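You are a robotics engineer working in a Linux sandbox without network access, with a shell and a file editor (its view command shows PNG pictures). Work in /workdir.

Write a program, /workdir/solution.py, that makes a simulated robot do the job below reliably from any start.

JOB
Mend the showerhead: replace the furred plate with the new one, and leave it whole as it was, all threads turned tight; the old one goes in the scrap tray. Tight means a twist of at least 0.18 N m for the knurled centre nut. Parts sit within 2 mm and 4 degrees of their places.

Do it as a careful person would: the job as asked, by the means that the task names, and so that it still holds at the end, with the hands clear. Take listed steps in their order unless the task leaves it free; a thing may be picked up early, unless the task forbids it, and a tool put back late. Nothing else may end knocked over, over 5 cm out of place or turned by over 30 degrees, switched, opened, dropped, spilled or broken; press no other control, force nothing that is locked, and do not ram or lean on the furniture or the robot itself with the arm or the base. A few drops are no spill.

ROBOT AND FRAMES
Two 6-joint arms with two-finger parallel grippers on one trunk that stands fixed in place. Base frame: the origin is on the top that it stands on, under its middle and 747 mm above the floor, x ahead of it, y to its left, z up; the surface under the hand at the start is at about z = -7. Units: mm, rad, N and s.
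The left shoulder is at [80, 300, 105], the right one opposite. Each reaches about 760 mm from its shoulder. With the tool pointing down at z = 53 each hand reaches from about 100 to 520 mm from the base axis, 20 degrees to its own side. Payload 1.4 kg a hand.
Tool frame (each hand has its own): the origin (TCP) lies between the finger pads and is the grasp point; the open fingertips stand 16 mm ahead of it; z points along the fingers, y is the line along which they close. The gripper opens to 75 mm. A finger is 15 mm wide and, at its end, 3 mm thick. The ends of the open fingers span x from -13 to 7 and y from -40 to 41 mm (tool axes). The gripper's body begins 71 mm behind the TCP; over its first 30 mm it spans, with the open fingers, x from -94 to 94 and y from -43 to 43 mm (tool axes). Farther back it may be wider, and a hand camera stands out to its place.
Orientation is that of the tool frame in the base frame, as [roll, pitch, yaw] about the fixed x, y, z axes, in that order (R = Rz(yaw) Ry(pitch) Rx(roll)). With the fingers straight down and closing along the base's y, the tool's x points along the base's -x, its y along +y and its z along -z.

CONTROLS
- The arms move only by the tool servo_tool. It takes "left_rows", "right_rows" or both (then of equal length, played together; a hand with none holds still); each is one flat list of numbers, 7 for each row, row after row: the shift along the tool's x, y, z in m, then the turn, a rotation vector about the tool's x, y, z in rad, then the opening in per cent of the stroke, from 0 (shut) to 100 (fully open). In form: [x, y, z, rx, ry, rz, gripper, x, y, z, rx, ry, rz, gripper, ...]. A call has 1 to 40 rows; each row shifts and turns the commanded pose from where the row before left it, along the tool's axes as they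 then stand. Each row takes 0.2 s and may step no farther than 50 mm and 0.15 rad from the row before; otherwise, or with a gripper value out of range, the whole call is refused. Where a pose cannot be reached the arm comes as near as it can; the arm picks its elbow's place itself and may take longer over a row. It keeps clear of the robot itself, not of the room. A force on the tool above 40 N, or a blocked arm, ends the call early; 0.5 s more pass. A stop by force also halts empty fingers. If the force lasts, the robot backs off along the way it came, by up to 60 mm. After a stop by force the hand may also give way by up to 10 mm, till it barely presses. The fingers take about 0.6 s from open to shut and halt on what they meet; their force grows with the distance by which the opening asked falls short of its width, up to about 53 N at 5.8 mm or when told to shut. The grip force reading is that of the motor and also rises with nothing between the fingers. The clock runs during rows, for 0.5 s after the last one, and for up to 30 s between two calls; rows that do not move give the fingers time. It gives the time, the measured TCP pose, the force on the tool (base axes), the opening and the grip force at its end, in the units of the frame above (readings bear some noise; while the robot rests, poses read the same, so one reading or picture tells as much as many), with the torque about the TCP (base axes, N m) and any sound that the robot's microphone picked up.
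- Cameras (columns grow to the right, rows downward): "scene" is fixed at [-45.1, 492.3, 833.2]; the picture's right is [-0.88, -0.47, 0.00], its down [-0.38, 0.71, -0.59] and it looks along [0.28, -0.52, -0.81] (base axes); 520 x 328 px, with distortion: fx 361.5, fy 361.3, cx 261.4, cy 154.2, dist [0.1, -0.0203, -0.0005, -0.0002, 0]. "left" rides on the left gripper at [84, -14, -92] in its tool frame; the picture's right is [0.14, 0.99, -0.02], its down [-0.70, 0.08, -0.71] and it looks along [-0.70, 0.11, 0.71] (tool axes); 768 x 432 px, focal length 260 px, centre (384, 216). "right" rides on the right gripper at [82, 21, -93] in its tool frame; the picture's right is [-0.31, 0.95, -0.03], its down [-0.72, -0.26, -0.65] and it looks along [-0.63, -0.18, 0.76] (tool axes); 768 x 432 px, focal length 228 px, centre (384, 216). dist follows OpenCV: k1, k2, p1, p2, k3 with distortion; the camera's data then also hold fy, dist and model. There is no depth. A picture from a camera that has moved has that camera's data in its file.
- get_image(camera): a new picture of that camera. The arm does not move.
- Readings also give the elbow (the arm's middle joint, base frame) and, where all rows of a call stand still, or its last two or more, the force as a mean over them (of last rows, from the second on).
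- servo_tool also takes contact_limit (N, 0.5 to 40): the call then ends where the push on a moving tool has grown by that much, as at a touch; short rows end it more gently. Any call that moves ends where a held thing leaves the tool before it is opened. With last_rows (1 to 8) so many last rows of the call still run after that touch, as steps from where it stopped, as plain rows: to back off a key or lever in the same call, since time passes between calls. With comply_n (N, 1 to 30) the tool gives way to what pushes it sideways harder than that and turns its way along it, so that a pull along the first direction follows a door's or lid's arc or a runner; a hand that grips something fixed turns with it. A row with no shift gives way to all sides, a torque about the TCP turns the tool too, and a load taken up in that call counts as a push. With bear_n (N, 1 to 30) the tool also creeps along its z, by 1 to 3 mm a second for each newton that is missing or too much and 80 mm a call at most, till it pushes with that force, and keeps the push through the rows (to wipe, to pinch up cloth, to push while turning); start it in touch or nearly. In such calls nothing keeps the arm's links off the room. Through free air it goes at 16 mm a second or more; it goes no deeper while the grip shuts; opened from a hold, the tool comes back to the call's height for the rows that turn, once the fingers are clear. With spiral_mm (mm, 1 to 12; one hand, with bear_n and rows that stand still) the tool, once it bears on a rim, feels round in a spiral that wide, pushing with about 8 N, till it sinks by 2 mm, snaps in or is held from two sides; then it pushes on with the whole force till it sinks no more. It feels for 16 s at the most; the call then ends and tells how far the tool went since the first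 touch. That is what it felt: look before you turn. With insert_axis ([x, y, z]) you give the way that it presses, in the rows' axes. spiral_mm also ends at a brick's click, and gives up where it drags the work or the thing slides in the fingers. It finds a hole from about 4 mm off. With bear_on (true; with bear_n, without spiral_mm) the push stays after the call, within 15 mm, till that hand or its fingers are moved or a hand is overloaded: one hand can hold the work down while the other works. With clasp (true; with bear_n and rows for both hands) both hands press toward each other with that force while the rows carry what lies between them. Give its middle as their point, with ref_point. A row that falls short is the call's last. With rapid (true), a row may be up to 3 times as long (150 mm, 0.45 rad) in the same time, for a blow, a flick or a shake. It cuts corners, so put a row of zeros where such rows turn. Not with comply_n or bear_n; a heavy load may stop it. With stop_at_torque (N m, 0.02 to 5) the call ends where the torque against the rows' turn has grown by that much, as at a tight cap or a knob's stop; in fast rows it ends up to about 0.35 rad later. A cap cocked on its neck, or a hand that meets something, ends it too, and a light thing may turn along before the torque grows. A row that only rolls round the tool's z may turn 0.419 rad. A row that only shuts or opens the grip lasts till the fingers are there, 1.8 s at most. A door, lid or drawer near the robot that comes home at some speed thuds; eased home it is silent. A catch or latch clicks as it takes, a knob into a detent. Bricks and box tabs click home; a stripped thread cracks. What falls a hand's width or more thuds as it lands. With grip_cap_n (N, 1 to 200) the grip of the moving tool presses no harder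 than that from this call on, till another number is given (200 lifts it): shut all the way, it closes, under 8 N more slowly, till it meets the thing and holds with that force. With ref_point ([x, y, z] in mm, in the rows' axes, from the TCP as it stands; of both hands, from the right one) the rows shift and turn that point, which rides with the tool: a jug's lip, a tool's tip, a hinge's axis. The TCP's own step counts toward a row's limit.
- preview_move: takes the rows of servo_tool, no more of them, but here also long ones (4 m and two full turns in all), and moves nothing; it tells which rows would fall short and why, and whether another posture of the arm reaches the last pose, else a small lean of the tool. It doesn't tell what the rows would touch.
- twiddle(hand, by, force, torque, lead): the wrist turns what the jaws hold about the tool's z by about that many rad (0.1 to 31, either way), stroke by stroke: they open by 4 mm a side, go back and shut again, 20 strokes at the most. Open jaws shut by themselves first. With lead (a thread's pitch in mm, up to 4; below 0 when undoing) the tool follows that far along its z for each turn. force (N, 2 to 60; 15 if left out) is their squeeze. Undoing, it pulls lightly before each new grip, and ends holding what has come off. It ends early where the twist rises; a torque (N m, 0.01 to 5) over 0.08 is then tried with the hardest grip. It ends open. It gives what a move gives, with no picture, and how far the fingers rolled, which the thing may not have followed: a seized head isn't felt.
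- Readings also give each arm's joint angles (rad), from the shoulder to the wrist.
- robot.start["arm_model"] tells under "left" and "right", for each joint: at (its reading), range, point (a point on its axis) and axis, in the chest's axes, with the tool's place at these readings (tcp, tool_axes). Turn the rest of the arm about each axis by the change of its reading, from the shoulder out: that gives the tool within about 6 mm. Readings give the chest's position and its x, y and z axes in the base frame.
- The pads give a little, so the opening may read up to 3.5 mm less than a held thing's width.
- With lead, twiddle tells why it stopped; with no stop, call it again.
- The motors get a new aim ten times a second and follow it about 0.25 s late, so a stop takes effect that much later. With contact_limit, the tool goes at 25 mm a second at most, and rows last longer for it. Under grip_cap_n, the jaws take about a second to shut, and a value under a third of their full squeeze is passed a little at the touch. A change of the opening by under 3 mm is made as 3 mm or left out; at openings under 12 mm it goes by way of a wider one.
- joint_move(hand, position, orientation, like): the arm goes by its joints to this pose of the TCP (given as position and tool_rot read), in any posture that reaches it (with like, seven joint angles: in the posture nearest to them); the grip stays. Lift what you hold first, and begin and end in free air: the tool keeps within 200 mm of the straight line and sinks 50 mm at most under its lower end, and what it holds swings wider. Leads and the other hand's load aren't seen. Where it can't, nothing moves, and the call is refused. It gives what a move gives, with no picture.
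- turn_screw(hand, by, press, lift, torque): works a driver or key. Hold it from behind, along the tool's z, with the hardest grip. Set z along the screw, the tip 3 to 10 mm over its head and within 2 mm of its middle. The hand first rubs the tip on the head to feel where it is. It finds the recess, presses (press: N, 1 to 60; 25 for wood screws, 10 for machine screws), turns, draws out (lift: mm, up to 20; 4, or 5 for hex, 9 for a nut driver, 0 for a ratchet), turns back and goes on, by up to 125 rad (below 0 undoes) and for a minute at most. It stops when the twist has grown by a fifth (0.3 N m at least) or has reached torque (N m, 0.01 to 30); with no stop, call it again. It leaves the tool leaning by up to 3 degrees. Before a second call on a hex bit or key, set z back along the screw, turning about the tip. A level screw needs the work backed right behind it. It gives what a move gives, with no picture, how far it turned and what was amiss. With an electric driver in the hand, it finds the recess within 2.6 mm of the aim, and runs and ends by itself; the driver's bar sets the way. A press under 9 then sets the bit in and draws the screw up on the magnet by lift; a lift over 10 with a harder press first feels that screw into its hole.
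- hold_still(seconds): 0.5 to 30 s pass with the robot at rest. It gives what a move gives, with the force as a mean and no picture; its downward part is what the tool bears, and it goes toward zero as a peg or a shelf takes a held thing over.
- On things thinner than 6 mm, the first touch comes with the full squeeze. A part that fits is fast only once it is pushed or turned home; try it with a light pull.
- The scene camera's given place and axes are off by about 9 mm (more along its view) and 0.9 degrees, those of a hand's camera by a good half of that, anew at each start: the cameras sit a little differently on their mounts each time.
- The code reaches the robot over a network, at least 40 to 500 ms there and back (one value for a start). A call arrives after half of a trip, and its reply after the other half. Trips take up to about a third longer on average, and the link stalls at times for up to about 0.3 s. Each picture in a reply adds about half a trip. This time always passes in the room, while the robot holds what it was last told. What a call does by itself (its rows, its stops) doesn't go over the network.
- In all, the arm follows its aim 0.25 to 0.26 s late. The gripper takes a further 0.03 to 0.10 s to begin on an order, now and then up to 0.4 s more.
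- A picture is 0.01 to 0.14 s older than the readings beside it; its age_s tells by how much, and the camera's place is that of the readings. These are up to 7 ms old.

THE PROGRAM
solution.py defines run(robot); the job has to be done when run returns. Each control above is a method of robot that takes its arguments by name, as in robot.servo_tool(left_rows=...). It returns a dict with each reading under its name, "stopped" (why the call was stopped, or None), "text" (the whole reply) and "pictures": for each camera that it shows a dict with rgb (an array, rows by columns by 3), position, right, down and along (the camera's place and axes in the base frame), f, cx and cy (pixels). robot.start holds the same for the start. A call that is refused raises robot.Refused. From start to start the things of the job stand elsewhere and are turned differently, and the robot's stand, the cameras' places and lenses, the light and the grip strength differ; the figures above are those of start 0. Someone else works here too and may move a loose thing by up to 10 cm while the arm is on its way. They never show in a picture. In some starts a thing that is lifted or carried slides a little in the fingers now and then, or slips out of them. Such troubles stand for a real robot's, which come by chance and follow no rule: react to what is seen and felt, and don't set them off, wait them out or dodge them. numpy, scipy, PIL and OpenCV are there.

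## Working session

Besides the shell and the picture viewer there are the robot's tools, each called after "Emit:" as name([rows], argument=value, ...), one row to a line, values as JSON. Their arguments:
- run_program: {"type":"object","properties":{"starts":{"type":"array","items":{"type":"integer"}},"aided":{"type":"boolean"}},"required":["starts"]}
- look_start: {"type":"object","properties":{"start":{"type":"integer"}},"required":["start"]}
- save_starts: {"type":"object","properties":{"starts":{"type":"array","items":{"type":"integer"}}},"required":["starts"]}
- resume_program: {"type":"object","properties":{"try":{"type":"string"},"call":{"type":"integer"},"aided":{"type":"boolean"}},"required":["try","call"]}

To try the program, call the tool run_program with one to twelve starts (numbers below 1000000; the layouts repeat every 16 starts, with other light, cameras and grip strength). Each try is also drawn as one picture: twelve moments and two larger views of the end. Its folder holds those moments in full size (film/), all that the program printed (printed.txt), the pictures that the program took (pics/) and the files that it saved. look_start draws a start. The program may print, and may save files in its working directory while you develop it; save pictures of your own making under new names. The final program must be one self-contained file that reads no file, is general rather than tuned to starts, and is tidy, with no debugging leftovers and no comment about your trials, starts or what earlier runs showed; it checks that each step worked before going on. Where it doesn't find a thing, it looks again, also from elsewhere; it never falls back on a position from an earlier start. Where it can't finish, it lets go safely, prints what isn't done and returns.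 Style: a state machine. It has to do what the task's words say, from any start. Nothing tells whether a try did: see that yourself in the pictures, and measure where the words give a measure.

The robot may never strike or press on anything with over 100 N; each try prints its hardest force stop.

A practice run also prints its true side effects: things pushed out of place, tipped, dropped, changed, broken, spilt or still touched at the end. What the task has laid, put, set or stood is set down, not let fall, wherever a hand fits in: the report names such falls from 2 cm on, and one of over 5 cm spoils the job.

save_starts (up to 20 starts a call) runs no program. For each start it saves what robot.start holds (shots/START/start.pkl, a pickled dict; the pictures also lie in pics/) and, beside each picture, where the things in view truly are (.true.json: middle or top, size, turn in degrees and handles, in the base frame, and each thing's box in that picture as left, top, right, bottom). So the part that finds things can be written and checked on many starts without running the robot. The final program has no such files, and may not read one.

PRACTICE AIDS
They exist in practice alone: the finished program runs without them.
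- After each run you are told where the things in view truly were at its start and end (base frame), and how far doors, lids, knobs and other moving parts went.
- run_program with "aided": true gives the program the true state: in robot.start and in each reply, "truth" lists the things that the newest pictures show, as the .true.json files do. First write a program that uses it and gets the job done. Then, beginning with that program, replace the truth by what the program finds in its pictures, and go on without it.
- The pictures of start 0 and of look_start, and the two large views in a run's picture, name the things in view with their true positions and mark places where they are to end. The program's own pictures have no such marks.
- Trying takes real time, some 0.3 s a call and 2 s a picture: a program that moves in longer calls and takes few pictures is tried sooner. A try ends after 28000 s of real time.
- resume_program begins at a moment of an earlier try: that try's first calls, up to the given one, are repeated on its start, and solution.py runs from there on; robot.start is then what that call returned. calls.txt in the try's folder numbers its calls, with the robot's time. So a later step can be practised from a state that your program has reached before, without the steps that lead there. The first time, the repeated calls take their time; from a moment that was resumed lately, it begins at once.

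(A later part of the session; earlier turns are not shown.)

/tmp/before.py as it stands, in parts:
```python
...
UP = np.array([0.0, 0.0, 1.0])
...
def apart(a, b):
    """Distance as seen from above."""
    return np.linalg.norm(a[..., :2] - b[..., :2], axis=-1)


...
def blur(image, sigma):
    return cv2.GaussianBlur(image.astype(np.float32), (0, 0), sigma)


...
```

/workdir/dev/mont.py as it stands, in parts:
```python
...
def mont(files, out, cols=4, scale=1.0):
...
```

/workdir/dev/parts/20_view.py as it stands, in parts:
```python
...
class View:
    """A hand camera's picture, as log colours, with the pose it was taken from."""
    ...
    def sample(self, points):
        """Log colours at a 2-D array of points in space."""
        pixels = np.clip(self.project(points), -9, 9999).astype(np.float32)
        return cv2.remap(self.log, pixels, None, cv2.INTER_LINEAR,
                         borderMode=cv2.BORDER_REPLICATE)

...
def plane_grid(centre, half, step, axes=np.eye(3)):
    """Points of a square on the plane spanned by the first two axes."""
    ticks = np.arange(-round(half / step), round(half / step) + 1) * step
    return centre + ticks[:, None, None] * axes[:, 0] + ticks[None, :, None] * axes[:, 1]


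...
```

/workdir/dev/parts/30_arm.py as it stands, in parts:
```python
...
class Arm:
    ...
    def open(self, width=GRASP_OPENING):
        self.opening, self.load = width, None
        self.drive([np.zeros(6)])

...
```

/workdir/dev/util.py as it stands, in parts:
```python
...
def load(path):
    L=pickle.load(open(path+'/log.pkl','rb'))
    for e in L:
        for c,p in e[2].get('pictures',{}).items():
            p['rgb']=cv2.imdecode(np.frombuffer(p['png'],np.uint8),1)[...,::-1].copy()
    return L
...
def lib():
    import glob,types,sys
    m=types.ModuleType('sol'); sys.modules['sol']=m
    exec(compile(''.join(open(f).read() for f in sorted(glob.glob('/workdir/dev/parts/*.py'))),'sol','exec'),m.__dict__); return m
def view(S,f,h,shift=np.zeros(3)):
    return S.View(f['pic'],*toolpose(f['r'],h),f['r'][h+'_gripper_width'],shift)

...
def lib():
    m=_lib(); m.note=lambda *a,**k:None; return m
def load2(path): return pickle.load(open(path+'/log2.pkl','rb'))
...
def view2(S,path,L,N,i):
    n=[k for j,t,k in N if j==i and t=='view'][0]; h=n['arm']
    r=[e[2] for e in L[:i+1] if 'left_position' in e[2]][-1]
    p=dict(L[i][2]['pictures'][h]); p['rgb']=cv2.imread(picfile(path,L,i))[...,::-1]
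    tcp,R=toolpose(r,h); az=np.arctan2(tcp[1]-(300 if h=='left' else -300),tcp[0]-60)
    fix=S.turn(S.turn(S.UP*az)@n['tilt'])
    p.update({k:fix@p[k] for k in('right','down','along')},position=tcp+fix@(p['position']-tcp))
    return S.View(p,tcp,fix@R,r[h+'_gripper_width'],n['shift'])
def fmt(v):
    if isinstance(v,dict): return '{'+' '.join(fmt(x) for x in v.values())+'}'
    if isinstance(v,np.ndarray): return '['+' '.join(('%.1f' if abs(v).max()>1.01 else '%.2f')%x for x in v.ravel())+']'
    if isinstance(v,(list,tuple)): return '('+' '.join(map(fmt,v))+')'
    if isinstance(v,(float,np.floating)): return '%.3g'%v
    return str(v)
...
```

Emit:
run_program(starts=[20000,20001,20002,20003,20004,20005,20006,20007,20008,20009,20010,20011], aided=false)

```text
start 20000: the program ran to its end; ended at 923 s after 486 calls; force stops 0; side effects: none; picture: runs/031_start20000/film.png
truly, at the start (base frame, mm): new plate middle [214.0, 308.0, 3.0], turned -82.0 degrees; knurled centre nut middle [253.0, 119.0, 77.0], turned -91.0 degrees; furred plate middle [253.0, 119.0, 58.0], turned -83.0 degrees; scrap tray top [239.0, -238.0, -3.0], turned -117.0 degrees; scrap tray middle [239.0, -238.0, 5.0], turned -117.0 degrees; polishing cloth middle [657.0, -396.0, 3.0], turned -89.0 degrees; leaflet middle [548.0, 10.0, 136.0], turned -92.0 degrees; cream cleaner middle [496.0, 650.0, 95.0], turned -58.0 degrees; cream cleaner flip lid middle [496.0, 650.0, 202.0], turned to -0.0 degrees (shut 0.0, open 150.0)
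truly, at the end (base frame, mm): new plate middle [254.0, 119.0, 58.0], turned -82.0 degrees; knurled centre nut middle [253.0, 119.0, 76.0], turned -36.0 degrees; furred plate middle [238.0, -242.0, 7.0], turned 104.0 degrees; scrap tray top [239.0, -239.0, -3.0], turned -117.0 degrees; scrap tray middle [239.0, -239.0, 5.0], turned -117.0 degrees; cream cleaner flip lid middle [496.0, 650.0, 202.0], turned to -0.0 degrees (shut 0.0, open 150.0); cream cleaner middle [496.0, 650.0, 95.0], turned -58.0 degrees
truly, parts that move: cream cleaner flip lid turns from 0 (shut) to 150 (open) degrees: -0 at the start, -0 to -0 on the way, -0 at the end
The showerhead is mended.

start 20001: the program ran to its end; ended at 882 s after 486 calls; force stops 0; side effects: none; picture: runs/031_start20001/film.png
truly, at the start (base frame, mm): new plate middle [252.0, 413.0, 8.0], turned 167.0 degrees; knurled centre nut middle [290.0, 218.0, 83.0], turned -159.0 degrees; furred plate middle [290.0, 218.0, 64.0], turned -76.0 degrees; scrap tray top [393.0, -83.0, 2.0], turned -96.0 degrees; scrap tray middle [393.0, -83.0, 11.0], turned -96.0 degrees; cream cleaner middle [496.0, 795.0, 96.0], turned -105.0 degrees; cream cleaner flip lid middle [495.0, 795.0, 198.0], turned to -0.0 degrees (shut 0.0, open 150.0); polishing cloth middle [759.0, -240.0, 8.0], turned -82.0 degrees
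truly, at the end (base frame, mm): new plate middle [291.0, 218.0, 64.0], turned -175.0 degrees; knurled centre nut middle [290.0, 218.0, 82.0], turned -48.0 degrees; furred plate middle [395.0, -88.0, 12.0], turned 117.0 degrees; scrap tray top [393.0, -83.0, 2.0], turned -96.0 degrees; scrap tray middle [393.0, -83.0, 11.0], turned -96.0 degrees
truly, parts that move: cream cleaner flip lid turns from 0 (shut) to 150 (open) degrees: -0 at the start, -0 to -0 on the way, -0 at the end
Trouble while taking the new plate: the new plate does not lie as it was last seen.
The showerhead is mended.

start 20002: the program ran to its end; ended at 833 s after 585 calls; force stops 0; side effects: none; picture: runs/031_start20002/film.png
truly, at the start (base frame, mm): new plate middle [307.0, 363.0, 2.0], turned -75.0 degrees; knurled centre nut middle [260.0, 147.0, 72.0], turned 144.0 degrees; furred plate middle [260.0, 147.0, 55.0], turned -89.0 degrees; scrap tray middle [259.0, -210.0, 5.0], turned -70.0 degrees; polishing cloth middle [606.0, -404.0, 3.0], turned -95.0 degrees; leaflet middle [497.0, -10.0, 118.0], turned -103.0 degrees; cream cleaner middle [633.0, 585.0, 88.0], turned -86.0 degrees; cream cleaner flip lid middle [633.0, 585.0, 188.0], turned to -0.0 degrees (shut 0.0, open 150.0)
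truly, at the end (base frame, mm): new plate middle [259.0, 148.0, 55.0], turned -47.0 degrees; knurled centre nut middle [260.0, 147.0, 72.0], turned 54.0 degrees; furred plate middle [258.0, -214.0, 6.0], turned 93.0 degrees; scrap tray middle [259.0, -210.0, 5.0], turned -70.0 degrees; polishing cloth middle [606.0, -404.0, 3.0], turned -95.0 degrees; cream cleaner flip lid middle [633.0, 585.0, 188.0], turned to -0.0 degrees (shut 0.0, open 150.0)
truly, parts that move: cream cleaner flip lid turns from 0 (shut) to 150 (open) degrees: -0 at the start, -0 to -0 on the way, -0 at the end
Trouble while seating the new plate: the plate did not go over the stud.
The showerhead is mended.

start 20003: the program ran to its end; ended at 826 s after 500 calls; force stops 0; side effects: none; picture: runs/031_start20003/film.png
truly, at the start (base frame, mm): new plate middle [294.0, 317.0, 3.0], turned -78.0 degrees; knurled centre nut middle [272.0, 139.0, 78.0], turned 16.0 degrees; furred plate middle [272.0, 139.0, 59.0], turned -96.0 degrees; scrap tray top [287.0, -231.0, -3.0], turned -89.0 degrees; leaflet middle [512.0, 188.0, 126.0], turned -91.0 degrees; scrap tray middle [287.0, -231.0, 6.0], turned -89.0 degrees; polishing cloth middle [554.0, -451.0, 3.0], turned -102.0 degrees; cream cleaner middle [627.0, 580.0, 102.0], turned -34.0 degrees; cream cleaner flip lid middle [626.0, 580.0, 216.0], turned to -0.0 degrees (shut 0.0, open 150.0)
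truly, at the end (base frame, mm): new plate middle [271.0, 139.0, 59.0], turned -38.0 degrees; knurled centre nut middle [272.0, 139.0, 76.0], turned 45.0 degrees; furred plate middle [284.0, -234.0, 7.0], turned 96.0 degrees; scrap tray top [287.0, -231.0, -3.0], turned -89.0 degrees; scrap tray middle [287.0, -231.0, 6.0], turned -89.0 degrees; polishing cloth middle [554.0, -451.0, 3.0], turned -102.0 degrees; leaflet middle [512.0, 188.0, 126.0], turned -91.0 degrees; cream cleaner flip lid middle [626.0, 580.0, 216.0], turned to -0.0 degrees (shut 0.0, open 150.0); cream cleaner middle [627.0, 580.0, 102.0], turned -34.0 degrees
truly, parts that move: cream cleaner flip lid turns from 0 (shut) to 150 (open) degrees: -0 at the start, -0 to -0 on the way, -0 at the end
Trouble while taking the furred plate: the furred plate slipped out of the fingers.
Trouble while laying the furred plate in the tray: the furred plate slipped out of the fingers.
The showerhead is mended.

start 20004: the program ran to its end; ended at 974 s after 532 calls; force stops 0; side effects: none; picture: runs/031_start20004/film.png
truly, at the start (base frame, mm): new plate middle [208.0, 326.0, 2.0], turned -18.0 degrees; knurled centre nut middle [398.0, 218.0, 78.0], turned -105.0 degrees; furred plate middle [398.0, 218.0, 59.0], turned -105.0 degrees; scrap tray top [232.0, -110.0, -4.0], turned -114.0 degrees; polishing cloth middle [585.0, -412.0, 2.0], turned -111.0 degrees; scrap tray middle [232.0, -110.0, 5.0], turned -114.0 degrees; leaflet middle [624.0, 19.0, 128.0], turned -99.0 degrees
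truly, at the end (base frame, mm): new plate middle [398.0, 218.0, 59.0], turned 107.0 degrees; knurled centre nut middle [398.0, 218.0, 78.0], turned -34.0 degrees; furred plate middle [234.0, -111.0, 6.0], turned 51.0 degrees; scrap tray top [232.0, -110.0, -4.0], turned -114.0 degrees; scrap tray middle [232.0, -110.0, 5.0], turned -114.0 degrees; polishing cloth middle [585.0, -412.0, 2.0], turned -111.0 degrees
Trouble while finding the parts: the plates and the tray were not all seen.
The showerhead is mended.

start 20005: the program ran to its end; ended at 1253 s after 748 calls; force stops 0; side effects: none; picture: runs/031_start20005/film.png
truly, at the start (base frame, mm): new plate middle [277.0, 281.0, 9.0], turned 68.0 degrees; knurled centre nut middle [351.0, 75.0, 81.0], turned -153.0 degrees; furred plate middle [351.0, 75.0, 62.0], turned -82.0 degrees; scrap tray top [345.0, -284.0, 4.0], turned -105.0 degrees; scrap tray middle [345.0, -284.0, 13.0], turned -105.0 degrees; leaflet middle [558.0, 146.0, 124.0], turned -85.0 degrees; polishing cloth middle [761.0, -432.0, 10.0], turned -88.0 degrees; cream cleaner middle [662.0, 641.0, 98.0], turned -86.0 degrees
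truly, at the end (base frame, mm): new plate middle [351.0, 75.0, 62.0], turned 114.0 degrees; knurled centre nut middle [351.0, 75.0, 79.0], turned 86.0 degrees; furred plate middle [340.0, -288.0, 13.0], turned 115.0 degrees; scrap tray top [345.0, -284.0, 4.0], turned -105.0 degrees; scrap tray middle [345.0, -284.0, 13.0], turned -105.0 degrees; leaflet middle [558.0, 146.0, 124.0], turned -85.0 degrees
Trouble while starting the nut on its thread: the thread did not catch.
Trouble while starting the nut on its thread: the nut slipped out of the fingers.
Trouble while taking the nut: the nut is not where it was.
Trouble while taking the nut: the nut is not where it was.
Trouble while taking the nut: the nut is not where it was.
Trouble while taking the nut: the nut is not where it was.
Trouble while taking the nut: the nut is not where it was.
Trouble while taking the nut: the nut is not where it was.
The showerhead is mended.

start 20006: the program ran to its end; ended at 801 s after 509 calls; force stops 0; side effects: none; picture: runs/031_start20006/film.png
truly, at the start (base frame, mm): new plate middle [299.0, 199.0, 2.0], turned 103.0 degrees; knurled centre nut middle [238.0, 51.0, 83.0], turned -53.0 degrees; furred plate middle [238.0, 51.0, 61.0], turned -87.0 degrees; scrap tray top [226.0, -292.0, -5.0], turned -98.0 degrees; leaflet middle [505.0, -125.0, 122.0], turned -90.0 degrees; scrap tray middle [226.0, -292.0, 3.0], turned -98.0 degrees; polishing cloth middle [606.0, -496.0, 1.0], turned -93.0 degrees; cream cleaner middle [549.0, 577.0, 87.0], turned -102.0 degrees
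truly, at the end (base frame, mm): new plate middle [238.0, 51.0, 61.0], turned 152.0 degrees; knurled centre nut middle [238.0, 51.0, 80.0], turned -37.0 degrees; furred plate middle [224.0, -292.0, 5.0], turned 55.0 degrees; scrap tray top [226.0, -292.0, -5.0], turned -98.0 degrees; scrap tray middle [226.0, -292.0, 3.0], turned -98.0 degrees; leaflet middle [505.0, -125.0, 122.0], turned -90.0 degrees; polishing cloth middle [606.0, -496.0, 1.0], turned -93.0 degrees
truly, parts that move: cream cleaner flip lid turns from 0 (shut) to 150 (open) degrees: -0 at the start, -0 to -0 on the way, -0 at the end
The showerhead is mended.

start 20007: the program ran to its end; ended at 792 s after 457 calls; force stops 0; side effects: none; picture: runs/031_start20007/film.png
truly, at the start (base frame, mm): new plate middle [455.0, 245.0, 2.0], turned 50.0 degrees; knurled centre nut middle [375.0, 77.0, 79.0], turned 105.0 degrees; furred plate middle [375.0, 77.0, 60.0], turned -101.0 degrees; scrap tray top [264.0, -308.0, -5.0], turned -122.0 degrees; scrap tray middle [264.0, -308.0, 3.0], turned -122.0 degrees; leaflet middle [652.0, -137.0, 131.0], turned -104.0 degrees; polishing cloth middle [604.0, -539.0, 1.0], turned -107.0 degrees; cream cleaner middle [767.0, 459.0, 94.0], turned -106.0 degrees; cream cleaner flip lid middle [767.0, 459.0, 201.0], turned to -0.0 degrees (shut 0.0, open 150.0)
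truly, at the end (base frame, mm): new plate middle [374.0, 78.0, 60.0], turned 106.0 degrees; knurled centre nut middle [375.0, 77.0, 79.0], turned 6.0 degrees; furred plate middle [257.0, -307.0, 5.0], turned 79.0 degrees; scrap tray top [264.0, -308.0, -5.0], turned -122.0 degrees; scrap tray middle [264.0, -308.0, 3.0], turned -122.0 degrees; polishing cloth middle [604.0, -539.0, 1.0], turned -107.0 degrees
truly, parts that move: cream cleaner flip lid turns from 0 (shut) to 150 (open) degrees: -0 at the start, -0 to -0 on the way, -0 at the end
The showerhead is mended.

start 20008: the program ran to its end; ended at 772 s after 406 calls; force stops 0; side effects: none; picture: runs/031_start20008/film.png
truly, at the start (base frame, mm): new plate middle [305.0, 233.0, 1.0], turned -109.0 degrees; knurled centre nut middle [332.0, 44.0, 71.0], turned 135.0 degrees; furred plate middle [332.0, 44.0, 53.0], turned -80.0 degrees; scrap tray top [370.0, -342.0, -4.0], turned -49.0 degrees; scrap tray middle [370.0, -342.0, 4.0], turned -49.0 degrees; cream cleaner middle [547.0, 596.0, 92.0], turned -91.0 degrees; leaflet middle [602.0, -21.0, 115.0], turned -66.0 degrees; cream cleaner flip lid middle [547.0, 596.0, 197.0], turned to -0.0 degrees (shut 0.0, open 150.0); polishing cloth middle [760.0, -445.0, 2.0], turned -86.0 degrees
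truly, at the end (base frame, mm): new plate middle [332.0, 45.0, 53.0], turned -57.0 degrees; knurled centre nut middle [332.0, 44.0, 70.0], turned -73.0 degrees; furred plate middle [368.0, -340.0, 5.0], turned 103.0 degrees; scrap tray top [370.0, -342.0, -4.0], turned -49.0 degrees; scrap tray middle [370.0, -342.0, 4.0], turned -49.0 degrees; cream cleaner middle [547.0, 596.0, 92.0], turned -91.0 degrees
truly, parts that move: cream cleaner flip lid turns from 0 (shut) to 150 (open) degrees: -0 at the start, -0 to -0 on the way, -0 at the end
The showerhead is mended.

start 20009: the program ran to its end; ended at 906 s after 473 calls; force stops 0; side effects: none; picture: runs/031_start20009/film.png
truly, at the start (base frame, mm): new plate middle [165.0, -6.0, 2.0], turned 7.0 degrees; knurled centre nut middle [299.0, 79.0, 83.0], turned -107.0 degrees; furred plate middle [299.0, 79.0, 62.0], turned -75.0 degrees; scrap tray top [340.0, -311.0, -4.0], turned -75.0 degrees; scrap tray middle [340.0, -311.0, 4.0], turned -75.0 degrees; leaflet middle [561.0, 42.0, 120.0], turned -69.0 degrees; cream cleaner middle [479.0, 594.0, 89.0], turned -41.0 degrees; polishing cloth middle [771.0, -382.0, 2.0], turned -81.0 degrees
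truly, at the end (base frame, mm): new plate middle [298.0, 79.0, 62.0], turned 117.0 degrees; knurled centre nut middle [299.0, 79.0, 82.0], turned 16.0 degrees; furred plate middle [337.0, -312.0, 6.0], turned 85.0 degrees; scrap tray top [340.0, -311.0, -4.0], turned -75.0 degrees; scrap tray middle [340.0, -311.0, 4.0], turned -75.0 degrees; cream cleaner middle [479.0, 594.0, 89.0], turned -41.0 degrees
truly, parts that move: cream cleaner flip lid turns from 0 (shut) to 150 (open) degrees: -0 at the start, -0 to -0 on the way, -0 at the end
The showerhead is mended.

start 20010: the program ran to its end; ended at 899 s after 479 calls; force stops 0; side effects: none; picture: runs/031_start20010/film.png
truly, at the start (base frame, mm): new plate middle [149.0, 156.0, 4.0], turned -71.0 degrees; knurled centre nut middle [339.0, 22.0, 80.0], turned -115.0 degrees; furred plate middle [339.0, 22.0, 60.0], turned -93.0 degrees; scrap tray top [324.0, -347.0, -2.0], turned -118.0 degrees; scrap tray middle [324.0, -347.0, 6.0], turned -118.0 degrees; leaflet middle [574.0, 7.0, 136.0], turned -94.0 degrees; polishing cloth middle [652.0, -553.0, 4.0], turned -99.0 degrees; cream cleaner middle [708.0, 551.0, 99.0], turned -24.0 degrees; cream cleaner flip lid middle [708.0, 551.0, 210.0], turned to -0.0 degrees (shut 0.0, open 150.0)
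truly, at the end (base frame, mm): new plate middle [339.0, 22.0, 60.0], turned -13.0 degrees; knurled centre nut middle [339.0, 22.0, 78.0], turned -51.0 degrees; furred plate middle [320.0, -347.0, 8.0], turned 84.0 degrees; scrap tray top [324.0, -347.0, -2.0], turned -118.0 degrees; scrap tray middle [324.0, -347.0, 6.0], turned -118.0 degrees
truly, parts that move: cream cleaner flip lid turns from 0 (shut) to 150 (open) degrees: -0 at the start, -0 to -0 on the way, -0 at the end
The showerhead is mended.

start 20011: the program ran to its end; ended at 1044 s after 624 calls; force stops 0; side effects: none; picture: runs/031_start20011/film.png
truly, at the start (base frame, mm): new plate middle [250.0, 211.0, 2.0], turned -3.0 degrees; knurled centre nut middle [371.0, 72.0, 73.0], turned 90.0 degrees; furred plate middle [371.0, 72.0, 55.0], turned -100.0 degrees; scrap tray top [264.0, -253.0, -3.0], turned -126.0 degrees; scrap tray middle [264.0, -253.0, 6.0], turned -126.0 degrees; leaflet middle [580.0, -28.0, 130.0], turned -104.0 degrees; polishing cloth middle [614.0, -533.0, 3.0], turned -106.0 degrees
truly, at the end (base frame, mm): new plate middle [372.0, 72.0, 55.0], turned 67.0 degrees; knurled centre nut middle [371.0, 72.0, 72.0], turned -115.0 degrees; furred plate middle [262.0, -255.0, 6.0], turned 84.0 degrees; scrap tray middle [264.0, -253.0, 6.0], turned -126.0 degrees; polishing cloth middle [614.0, -533.0, 3.0], turned -106.0 degrees
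Trouble while starting the nut on its thread: the nut slipped out of the fingers.
The showerhead is mended.
```

View /workdir/runs/031_start20005/film.png

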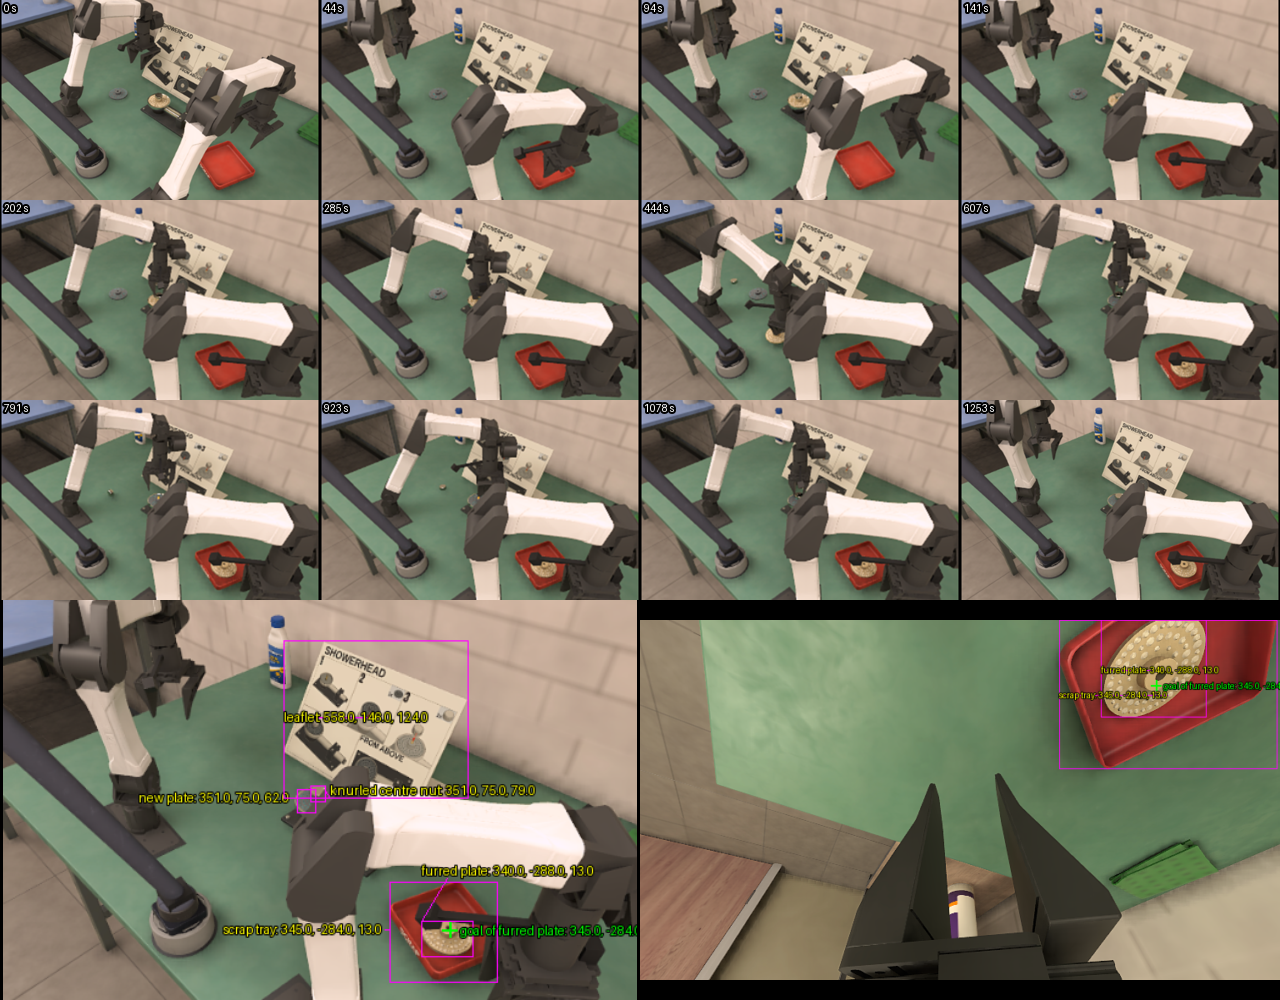

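```bash
cd /workdir; cp solution.py dev/solution_v2_final.py; rm -rf dev/parts_v2; cp -r dev/parts dev/parts_v2; ls runs/031_start20005 runs/031_start20005/film; ls runs/031_start20005/pics | wc -l; sed -n 1,5p runs/031_start20005/calls.txt | cut -c1-250; tail -40 runs/031_start20005/calls.txt | cut -c1-200
```

```text
runs/031_start20005:
calls.txt
film
film.png
pics
printed.txt
solution.py

runs/031_start20005/film:
00_0s.png
01_44s.png
02_94s.png
03_141s.png
04_202s.png
05_285s.png
06_444s.png
07_607s.png
08_791s.png
09_923s.png
10_1078s.png
11_1253s.png
252
1 1.9 s servo_tool
2 4.6 s servo_tool
3 6.7 s servo_tool
4 9.4 s servo_tool
5 10.8 s servo_tool
709 1179.1 s servo_tool
710 1183.8 s servo_tool
711 1184.8 s servo_tool
712 1185.7 s servo_tool
713 1188.5 s servo_tool
714 1193.6 s servo_tool
715 1194.8 s servo_tool
716 1199.5 s servo_tool
717 1200.5 s servo_tool
718 1202.8 s servo_tool
719 1208.0 s servo_tool
720 1209.1 s servo_tool
721 1213.9 s servo_tool
722 1214.8 s servo_tool
723 1217.2 s servo_tool
724 1220.0 s servo_tool
725 1220.2 s get_image
726 1221.6 s servo_tool
727 1224.2 s servo_tool
728 1225.1 s servo_tool
729 1226.0 s servo_tool
730 1227.0 s servo_tool
731 1228.9 s servo_tool
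732 1229.9 s servo_tool
733 1230.8 s servo_tool
734 1231.8 s servo_tool
735 1232.7 s servo_tool
736 1233.7 s servo_tool
737 1234.6 s servo_tool
738 1235.5 s servo_tool
739 1236.7 s servo_tool
740 1238.4 s servo_tool
741 1240.0 s servo_tool
742 1240.2 s get_image
743 1244.4 s servo_tool
744 1244.7 s preview_move
745 1247.6 s servo_tool
746 1247.8 s get_image
747 1250.0 s servo_tool
748 1252.9 s servo_tool
```

```bash
cd /workdir && awk '$2>640 && $2<1090 && $4=="get_image" {printf "%s:%d ", $1, $2}' runs/031_start20005/calls.txt; echo; ls runs/031_start20005/pics | grep png | tail -70 | tr '\n' ' '; cat dev/mont.py dev/pics.py
```

```text
396:640 399:643 402:645 414:663 417:668 420:677 422:681 425:684 428:687 432:694 435:699 438:709 441:713 444:715 447:718 451:724 454:730 457:739 459:742 462:746 465:749 467:750 471:758 474:763 477:773 479:776 482:780 484:782 486:783 490:790 493:796 496:805 498:809 501:812 504:815 508:822 511:828 514:837 517:841 521:844 527:850 531:856 534:861 537:871 539:874 542:878 548:883 551:886 575:917 578:923 581:932 585:937 588:939 593:944 599:955 603:958 617:971 629:982 660:1053 
383_left.png 390_left.png 397_left.png 401_left.png 416_left.png 425_left.png 441_left.png 444_left.png 447_left.png 459_left.png 462_left.png 466_left.png 468_left.png 471_left.png 474_left.png 478_left.png 481_left.png 484_left.png 487_left.png 491_left.png 494_left.png 498_left.png 501_left.png 504_left.png 506_left.png 509_left.png 512_left.png 514_left.png 519_left.png 522_left.png 525_left.png 527_left.png 530_left.png 532_left.png 534_left.png 539_left.png 542_left.png 545_left.png 547_left.png 550_left.png 553_left.png 557_left.png 560_left.png 564_left.png 567_left.png 571_left.png 577_left.png 581_left.png 584_left.png 587_left.png 589_left.png 593_left.png 599_left.png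 602_left.png 626_left.png 629_left.png 633_left.png 637_left.png 640_left.png 645_left.png 651_left.png 655_left.png 669_left.png 682_left.png 714_left.png 742_left.png 764_left.png 782_left.png 799_left.png 803_right.png import sys, cv2, numpy as np
def mont(files, out, cols=4, scale=1.0):
    ims=[cv2.imread(f) if isinstance(f,str) else f for f in files]
    ims=[cv2.resize(i,None,fx=scale,fy=scale,interpolation=cv2.INTER_CUBIC if scale>1 else cv2.INTER_AREA) for i in ims]
    h=max(i.shape[0] for i in ims); w=max(i.shape[1] for i in ims)
    rows=(len(ims)+cols-1)//cols
    M=np.zeros((rows*h,cols*w,3),np.uint8)
    for k,i in enumerate(ims):
        M[k//cols*h:k//cols*h+i.shape[0],k%cols*w:k%cols*w+i.shape[1]]=i
    cv2.imwrite(out,M)
if __name__=='__main__':
    mont(sys.argv[4:],sys.argv[1],int(sys.argv[2]),float(sys.argv[3]))
from util import *
from mont import mont
import sys,os
# pics.py cols scale run:idx,idx ...   (nearest picture at or after idx) -> dev/m1.png
if os.path.exists('dev/m1.png'): os.remove('dev/m1.png')
ims=[]
for a in sys.argv[3:]:
    d,I=a.split(':'); d='runs/'+d; L,N=load2(d)
    for i in I.split(','):
        i=next(k for k in range(int(i),len(L)) if L[k][0]=='get_image'); im=cv2.imread(picfile(d,L,i)); cv2.putText(im,f'{d[9:]}:{i}',(3,28),0,1,(0,255,255),2); ims.append(im)
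mont(ims,'dev/m1.png',int(sys.argv[1]),float(sys.argv[2]))
```

```bash
cd /workdir && cat > dev/rawpics.py <<'E'
# rawpics.py cols scale rundir first last : montage of picture files by number -> dev/m1.png
import sys,glob,cv2,os
from mont import mont
c,s,d,a,b=sys.argv[1:6]; ims=[]
for f in sorted(glob.glob(f'runs/{d}/pics/*.png')):
    n=int(os.path.basename(f).split('_')[0])
    if int(a)<=n<=int(b):
        im=cv2.imread(f); cv2.putText(im,str(n),(3,40),0,1.4,(0,255,255),3); ims.append(im)
mont(ims,'dev/m1.png',int(c),float(s))
E
python dev/rawpics.py 5 0.42 031_start20005 459 547
```

```text
(no output)
```

View /workdir/dev/m1.png

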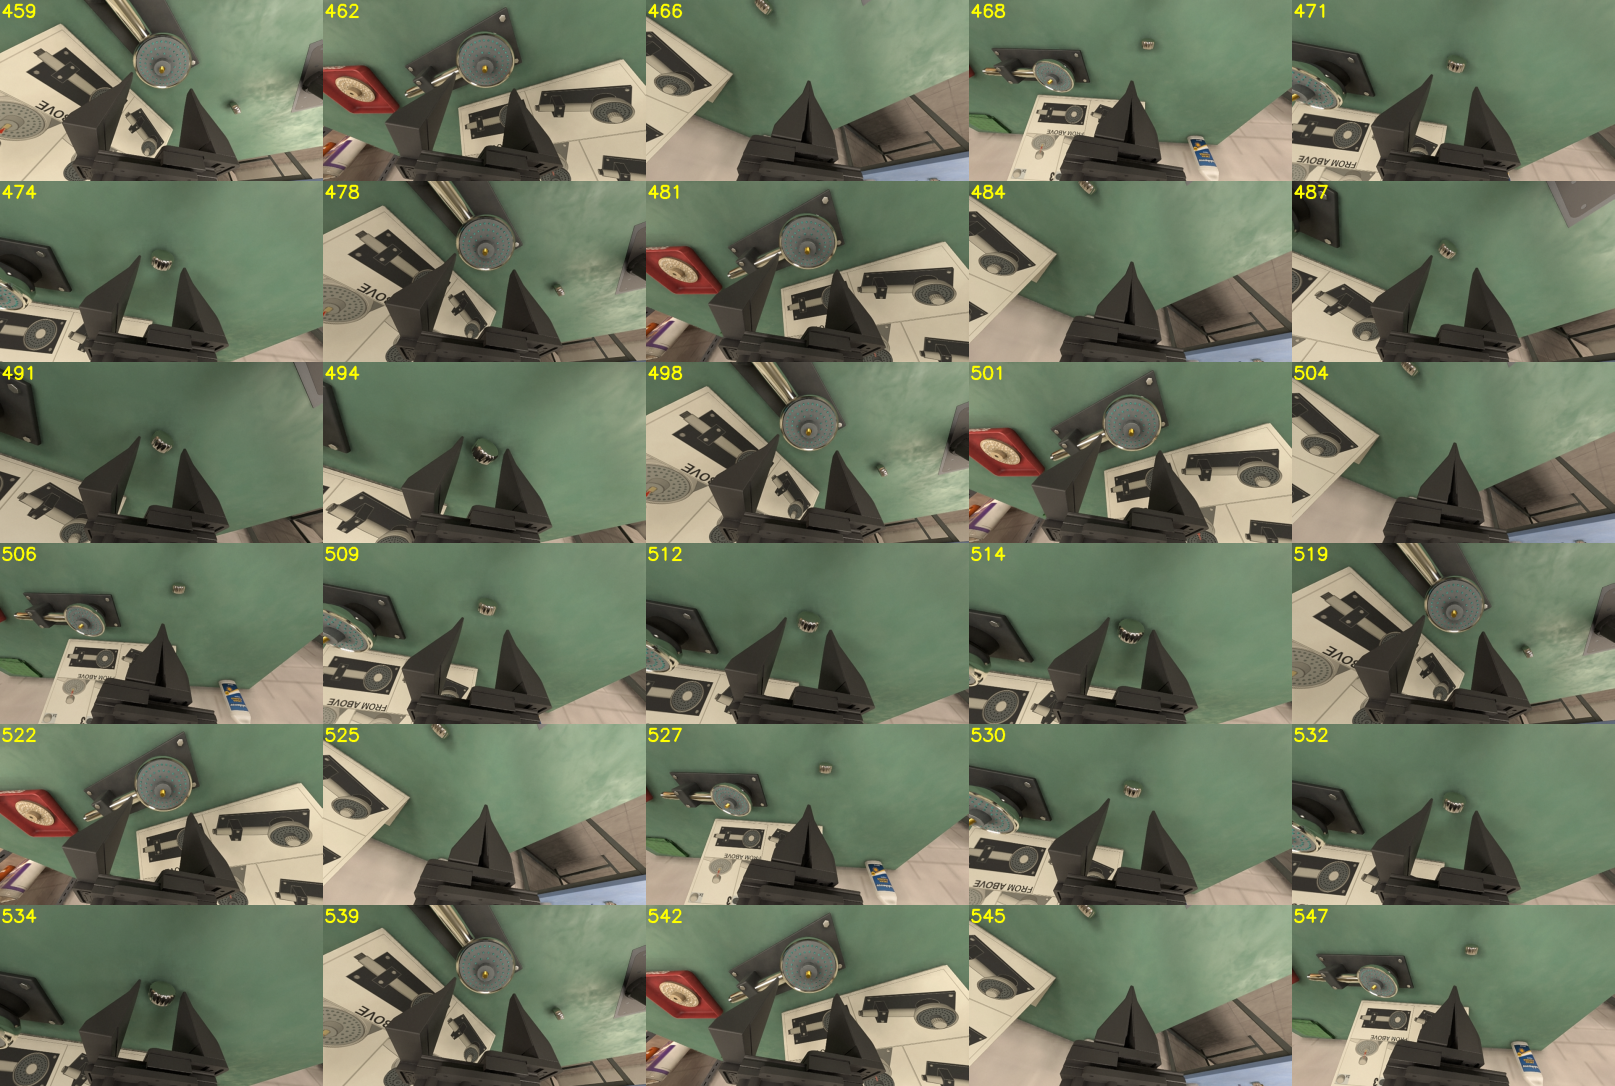

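```bash
cd /workdir && cat runs/031_start20005/pics/494_left.json | tr -d ' \n' | cut -c1-600; echo; cat dev/t_stray.py dev/mk_nutset.py; cat dev/crop.py; cd runs/031_start20005/pics && python /workdir/dev/crop.py 5 2.4 320 130 450 260 471_left.png 474_left.png 487_left.png 491_left.png 494_left.png 509_left.png 512_left.png 514_left.png 532_left.png 534_left.png 550_left.png 553_left.png 564_left.png 567_left.png 571_left.png 2>&1 | tail -1
```

```text
{"position":[174.9,250.1,112.4],"right":[-0.5864,0.8085,-0.0501],"down":[0.5933,0.4709,0.6529],"along":[0.5514,0.3531,-0.7558],"f":254.8,"cx":384.0,"cy":216.0,"age_s":0.033}

from util import *
import glob
S=lib(); UP=S.UP
for d,i,tag,s,tab,T in pickle.load(open('dev/nutset.pkl','rb')):
    if tag!='far': continue
    L,N=load2(d); v=view2(S,d,L,N,i); c=np.array(T['centre'])
    d0='runs/019_'+d.split('_')[1]; L0,N0=load2(d0); u=[j for j,t,k in N0 if t=='state' and k['state']=='UNSCREW'][0]
    ref=min((view2(S,d0,L0,N0,j) for j in [j for j,t,k in N0 if t=='view' and j<=u][-6:]),key=lambda w:S.norm(w.origin-v.origin))
    n=S.find_nut(v,ref,np.r_[v.tcp[:2],tab],260,s)
    print(d[5:],i,'ref%.1f %.1fdeg'%(S.norm(ref.origin-v.origin),np.degrees(S.norm(S.rotvec_of(ref.axes@v.axes.T)))),v.shows(c),n and fmt(n.centre-c),n and fmt(n.normal),n and '%.2f'%n.quality,'rng%.0f'%S.norm(c-v.origin))
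cache={};E=[];rng=np.random.default_rng(0)
for d,i,tag,s,tab,T in pickle.load(open('dev/nutset.pkl','rb')):
    if tag=='far': continue
    if d not in cache: cache={d:load2(d)}
    L,N=cache[d]; v=view2(S,d,L,N,i); c=np.array(T['centre']); g=c[:2]+rng.uniform(-13,13,2)
    n=S.fit_flat_nut(v,np.r_[g,tab+16*s],s,25) or S.fit_nut_on_side(v,np.r_[g,tab+28.5*s])
    kind=None if not n else 'up' if n.upright else 'side' if n.on_side else 'down'
    want='up' if T['tilt']<20 else 'side' if T['tilt']<120 else 'down'
    if kind!=want or S.apart(n.centre,c)>9: print(d[5:],i,tag,want,kind,n and fmt(n.centre-c),n and '%.2f'%n.quality)
    if want=='down': E.append(n.centre[2]-tab-16*s)
print(np.round(E))
from util import *
import glob
out=[]
for d in sorted(glob.glob('runs/01[579]_*')+glob.glob('runs/02[1-3]_*')):
    try: L,N=load2(d)
    except Exception: continue
    m=[k for j,t,k in N if t=='measure'] or [k for j,t,k in load2('runs/019_'+d.split('_')[1])[1] if t=='measure']
    if not m: continue
    for j,t,k in N:
        if t=='tag' and k['tag'] in('shot','far'): i,tag=j+1,k['tag']
        elif t=='see' and k['name']=='nut': i,tag=j,'see'
        else: continue
        T=truth(L,'knurled centre nut',i)
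        out.append((d,i,tag,m[-1]['scale'],m[-1]['table'],T))
pickle.dump(out,open('dev/nutset.pkl','wb')); print(len(out))
import sys,cv2,numpy as np
# crop.py cols scale x0 y0 x1 y1 files...
cols=int(sys.argv[1]);sc=float(sys.argv[2]);x0,y0,x1,y1=map(int,sys.argv[3:7])
ims=[]
for f in sys.argv[7:]:
    im=cv2.imread(f)[y0:y1,x0:x1]; im=cv2.resize(im,None,fx=sc,fy=sc,interpolation=cv2.INTER_CUBIC)
    im=np.uint8(255*(im/255.)**0.75)
    cv2.putText(im,f.split('/')[-1][:-4],(4,14),0,.5,(0,255,255),1); ims.append(im)
while len(ims)%cols: ims.append(ims[0]*0)
cv2.imwrite('dev/m1.png',np.vstack([np.hstack(ims[i:i+cols]) for i in range(0,len(ims),cols)]))
```

```bash
cd /workdir && P=runs/031_start20005/pics; python dev/crop.py 5 2.4 320 115 450 255 $(for n in 471 474 487 491 494 509 512 514 532 534 550 553 564 567 571 584 587 589 593 599; do echo $P/${n}_left.png; done); cat dev/util.py
```

```text
import pickle, cv2, numpy as np
from scipy.spatial.transform import Rotation as Rot
from scipy.optimize import least_squares
from scipy.ndimage import map_coordinates, gaussian_filter1d
np.set_printoptions(precision=2,suppress=True,linewidth=220)
def load(path):
    L=pickle.load(open(path+'/log.pkl','rb'))
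    for e in L:
        for c,p in e[2].get('pictures',{}).items():
            p['rgb']=cv2.imdecode(np.frombuffer(p['png'],np.uint8),1)[...,::-1].copy()
    return L
def frames(L,h):
    out=[];last=None
    for i,(n,kw,r,tag) in enumerate(L):
        if h+'_position' in r: last=r
        if h in r.get('pictures',{}): out.append(dict(i=i,pic=r['pictures'][h],r=last,tag=tag,truth=r.get('truth')))
    return out
def camR(p): 
    M=np.stack([p['right'],p['down'],p['along']],1); u,s,vt=np.linalg.svd(M); return u@vt
def proj(p,X):
    Y=(X-p['position'])@camR(p)
    return Y[...,:2]/Y[...,2:]*p['f']+[p['cx'],p['cy']]
def toolpose(r,h): return np.array(r[h+'_position']),Rot.from_euler('xyz',r[h+'_tool_rot']).as_matrix()
def truth(L,name,i=0):
    t0=None
    for k,e in enumerate(L):
        for t in e[2].get('truth') or []:
            if t['name']==name and 'centre' in t: t0=t
        if i is not None and k>=i and t0: break
    return t0
def lib():
    import glob,types,sys
    m=types.ModuleType('sol'); sys.modules['sol']=m
    exec(compile(''.join(open(f).read() for f in sorted(glob.glob('/workdir/dev/parts/*.py'))),'sol','exec'),m.__dict__); return m
def view(S,f,h,shift=np.zeros(3)):
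    return S.View(f['pic'],*toolpose(f['r'],h),f['r'][h+'_gripper_width'],shift)

_lib=lib
def lib():
    m=_lib(); m.note=lambda *a,**k:None; return m
def load2(path): return pickle.load(open(path+'/log2.pkl','rb'))
def picfile(path,L,i):
    c=list(L[i][2]['pictures'])[0]; return f'{path}/pics/{i:03d}_{c}.png'
def view2(S,path,L,N,i):
    n=[k for j,t,k in N if j==i and t=='view'][0]; h=n['arm']
    r=[e[2] for e in L[:i+1] if 'left_position' in e[2]][-1]
    p=dict(L[i][2]['pictures'][h]); p['rgb']=cv2.imread(picfile(path,L,i))[...,::-1]
    tcp,R=toolpose(r,h); az=np.arctan2(tcp[1]-(300 if h=='left' else -300),tcp[0]-60)
    fix=S.turn(S.turn(S.UP*az)@n['tilt'])
    p.update({k:fix@p[k] for k in('right','down','along')},position=tcp+fix@(p['position']-tcp))
    return S.View(p,tcp,fix@R,r[h+'_gripper_width'],n['shift'])
def fmt(v):
    if isinstance(v,dict): return '{'+' '.join(fmt(x) for x in v.values())+'}'
    if isinstance(v,np.ndarray): return '['+' '.join(('%.1f' if abs(v).max()>1.01 else '%.2f')%x for x in v.ravel())+']'
    if isinstance(v,(list,tuple)): return '('+' '.join(map(fmt,v))+')'
    if isinstance(v,(float,np.floating)): return '%.3g'%v
    return str(v)
def picfile(path,L,i):
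    import glob,os
    F=sorted((f for f in glob.glob(path+'/pics/*.png') if not os.path.basename(f).startswith('000_')),key=lambda f:int(os.path.basename(f).split('_')[0]))
    I=[k for k,e in enumerate(L) if e[0]=='get_image']; F=F[len(F)-len(I):]
    return F[I.index(i)]
```

View /workdir/dev/m1.png

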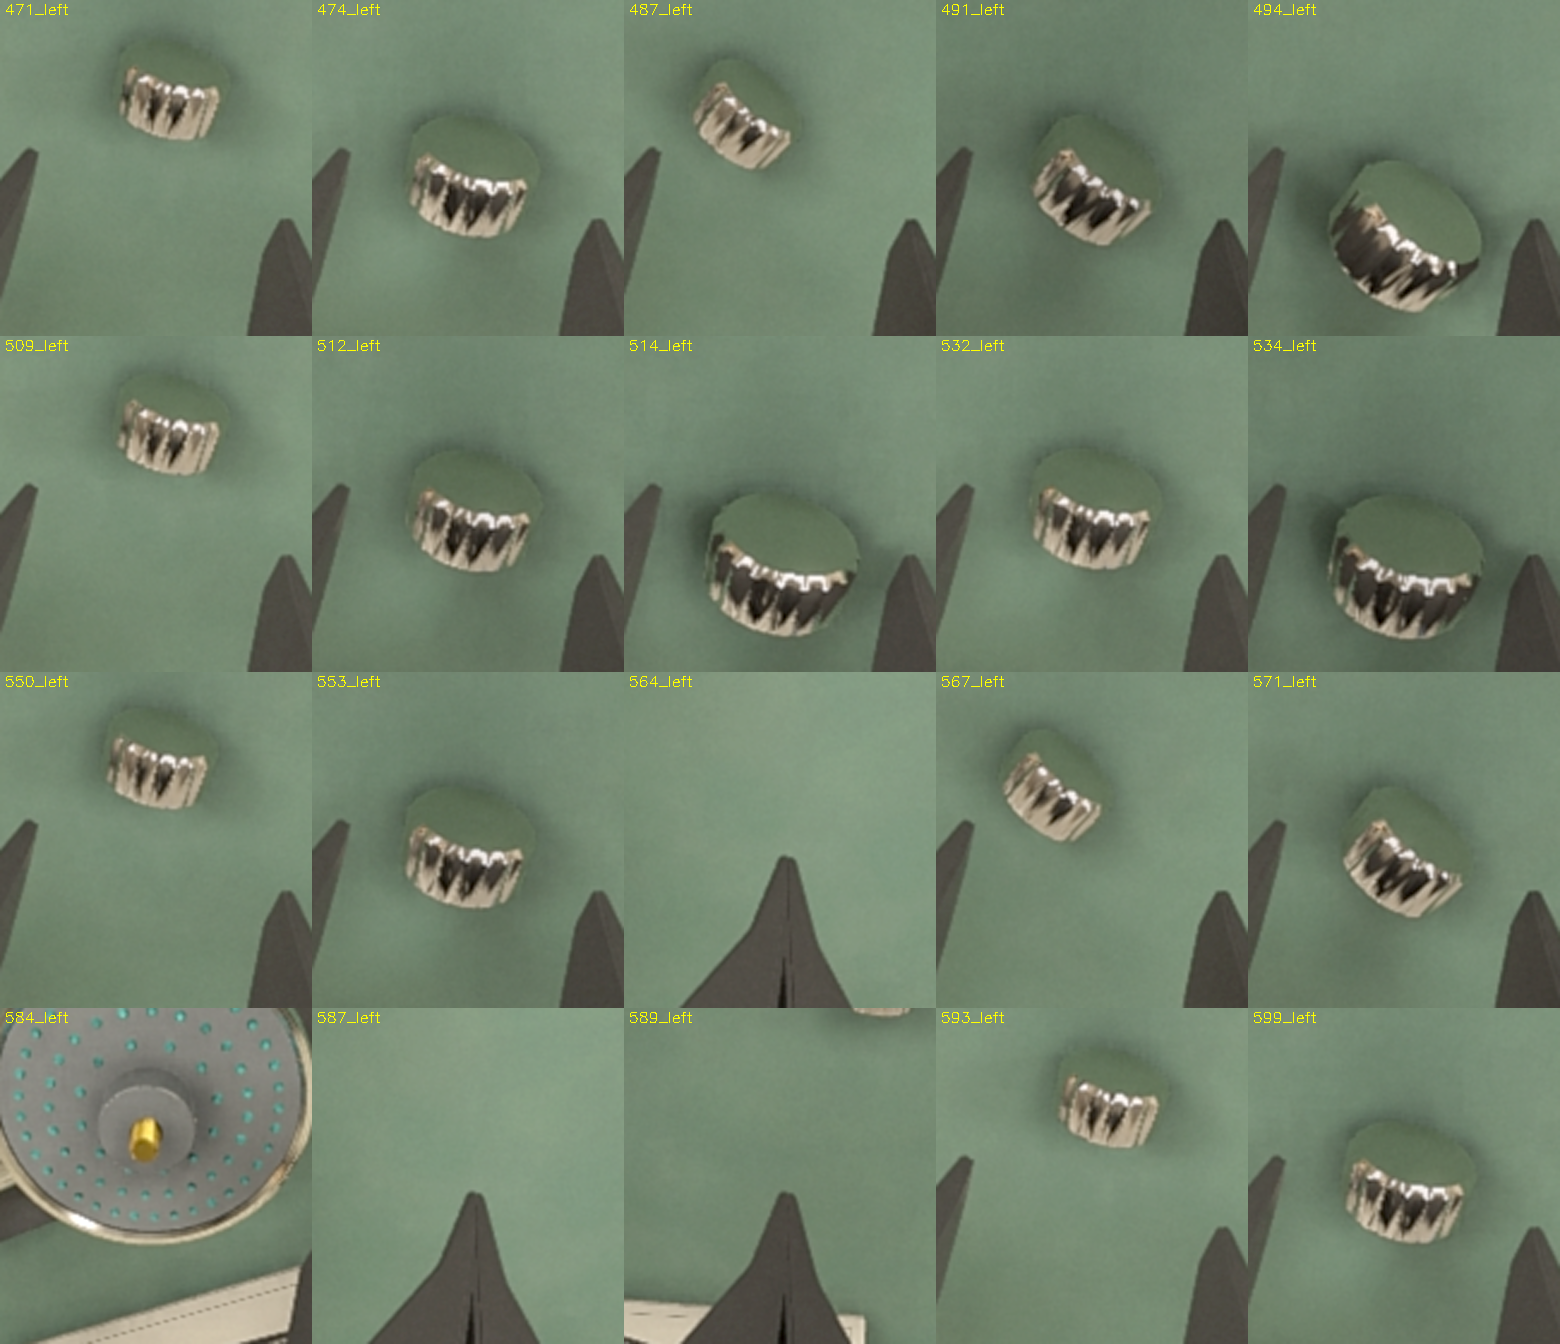

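```bash
cd /workdir && cat > dev/t_side.py <<'E'
from util import *
import json
S=lib(); UP=S.UP
def stats(view,centre):
    grid = S.plane_grid(centre, 36, 0.5)
    slopes = np.gradient(S.blur(view.sample(grid)[..., 0], 1.0))
    edges = (slopes[0] + 1j * slopes[1]) ** 2
    edges /= abs(edges) + 0.003
    density = S.blur(abs(edges), 10.0)
    peak = np.unravel_index((density - 2e-4 * S.apart(grid, centre) ** 2).argmax(), density.shape)
    weight = np.maximum(density - 0.7 * density[peak], 1e-9) * (S.apart(grid, grid[peak]) < 14)
    weight /= weight.sum()
    st = -np.sum(weight * edges)
    return density[peak],abs(st),np.degrees(np.angle(st)/2),np.tensordot(weight,grid)
def rawview(f):
    p=json.load(open(f[:-4]+'.json')); p={k:np.array(v) for k,v in p.items()}; p['rgb']=cv2.imread(f)[...,::-1]
    return S.View(p,p['position'],np.eye(3),56,np.zeros(3))
if __name__=='__main__':
  for n,px in ((471,(390,160)),(474,(386,200)),(487,(368,168)),(491,(386,200)),(494,(382,222)),(512,(386,198)),(514,(384,222)),(534,(384,222)),(553,(383,198)),(571,(383,198)),(599,(386,198))):
    v=rawview(f'runs/031_start20005/pics/{n}_left.png'); ray=v.axes@np.r_[(np.array(px)-v.middle)/v.focal,1]
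    c=v.origin+ray*(20-v.origin[2])/ray[2]
    print(n,*[fmt(x) for x in stats(v,c)],'| mat',fmt(stats(v,c+v.axes[:,0]*[1,1,0]*-10-v.axes[:,1]*[1,1,0]*80)[:2]))
  cache={};R={}
  for d,i,tag,s,tab,T in pickle.load(open('dev/nutset.pkl','rb')):
    if tag=='far': continue
    if d not in cache: cache={d:load2(d)}
    L,N=cache[d]; v=view2(S,d,L,N,i); c=np.array(T['centre'])
    want='up' if T['tilt']<20 else 'side' if T['tilt']<120 else 'down'
    R.setdefault(want,[]).append(stats(v,np.r_[c[:2],tab+28.5*s])[:2])
  for k,x in R.items(): print(k,len(x),np.percentile(x,[0,10,50,90,100],axis=0).T)
E
python dev/t_side.py
```

```text
471 0.691 0.227 11.5 [250.9 297.2 20.0] | mat (0.00422 0.000384)
474 0.741 0.149 10.3 [250.6 297.0 20.0] | mat (0.00359 0.000132)
487 0.664 0.215 11.4 [247.3 297.5 20.0] | mat (0.00416 0.000805)
491 0.759 0.217 9.47 [248.4 296.8 20.0] | mat (0.00531 0.00109)
494 0.734 0.175 9.19 [248.4 298.6 20.0] | mat (0.00494 0.000426)
512 0.756 0.178 3.27 [250.9 297.8 20.0] | mat (0.00453 6.22e-05)
514 0.743 0.167 14.2 [251.3 296.6 20.0] | mat (0.00403 0.000757)
534 0.743 0.171 13.2 [251.3 296.7 20.0] | mat (0.00468 0.000896)
553 0.757 0.15 4.54 [250.7 296.8 20.0] | mat (0.0038 0.000182)
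571 0.761 0.201 10.5 [248.7 296.8 20.0] | mat (0.00416 0.000953)
599 0.756 0.213 7.23 [251.3 298.1 20.0] | mat (0.00358 0.000804)
up 66 [[0.4  0.44 0.52 0.59 0.64]
 [0.01 0.06 0.16 0.3  0.42]]
side 36 [[0.6  0.65 0.71 0.76 0.78]
 [0.29 0.33 0.43 0.51 0.55]]
down 18 [[0.38 0.49 0.62 0.66 0.69]
 [0.04 0.04 0.08 0.11 0.15]]
```

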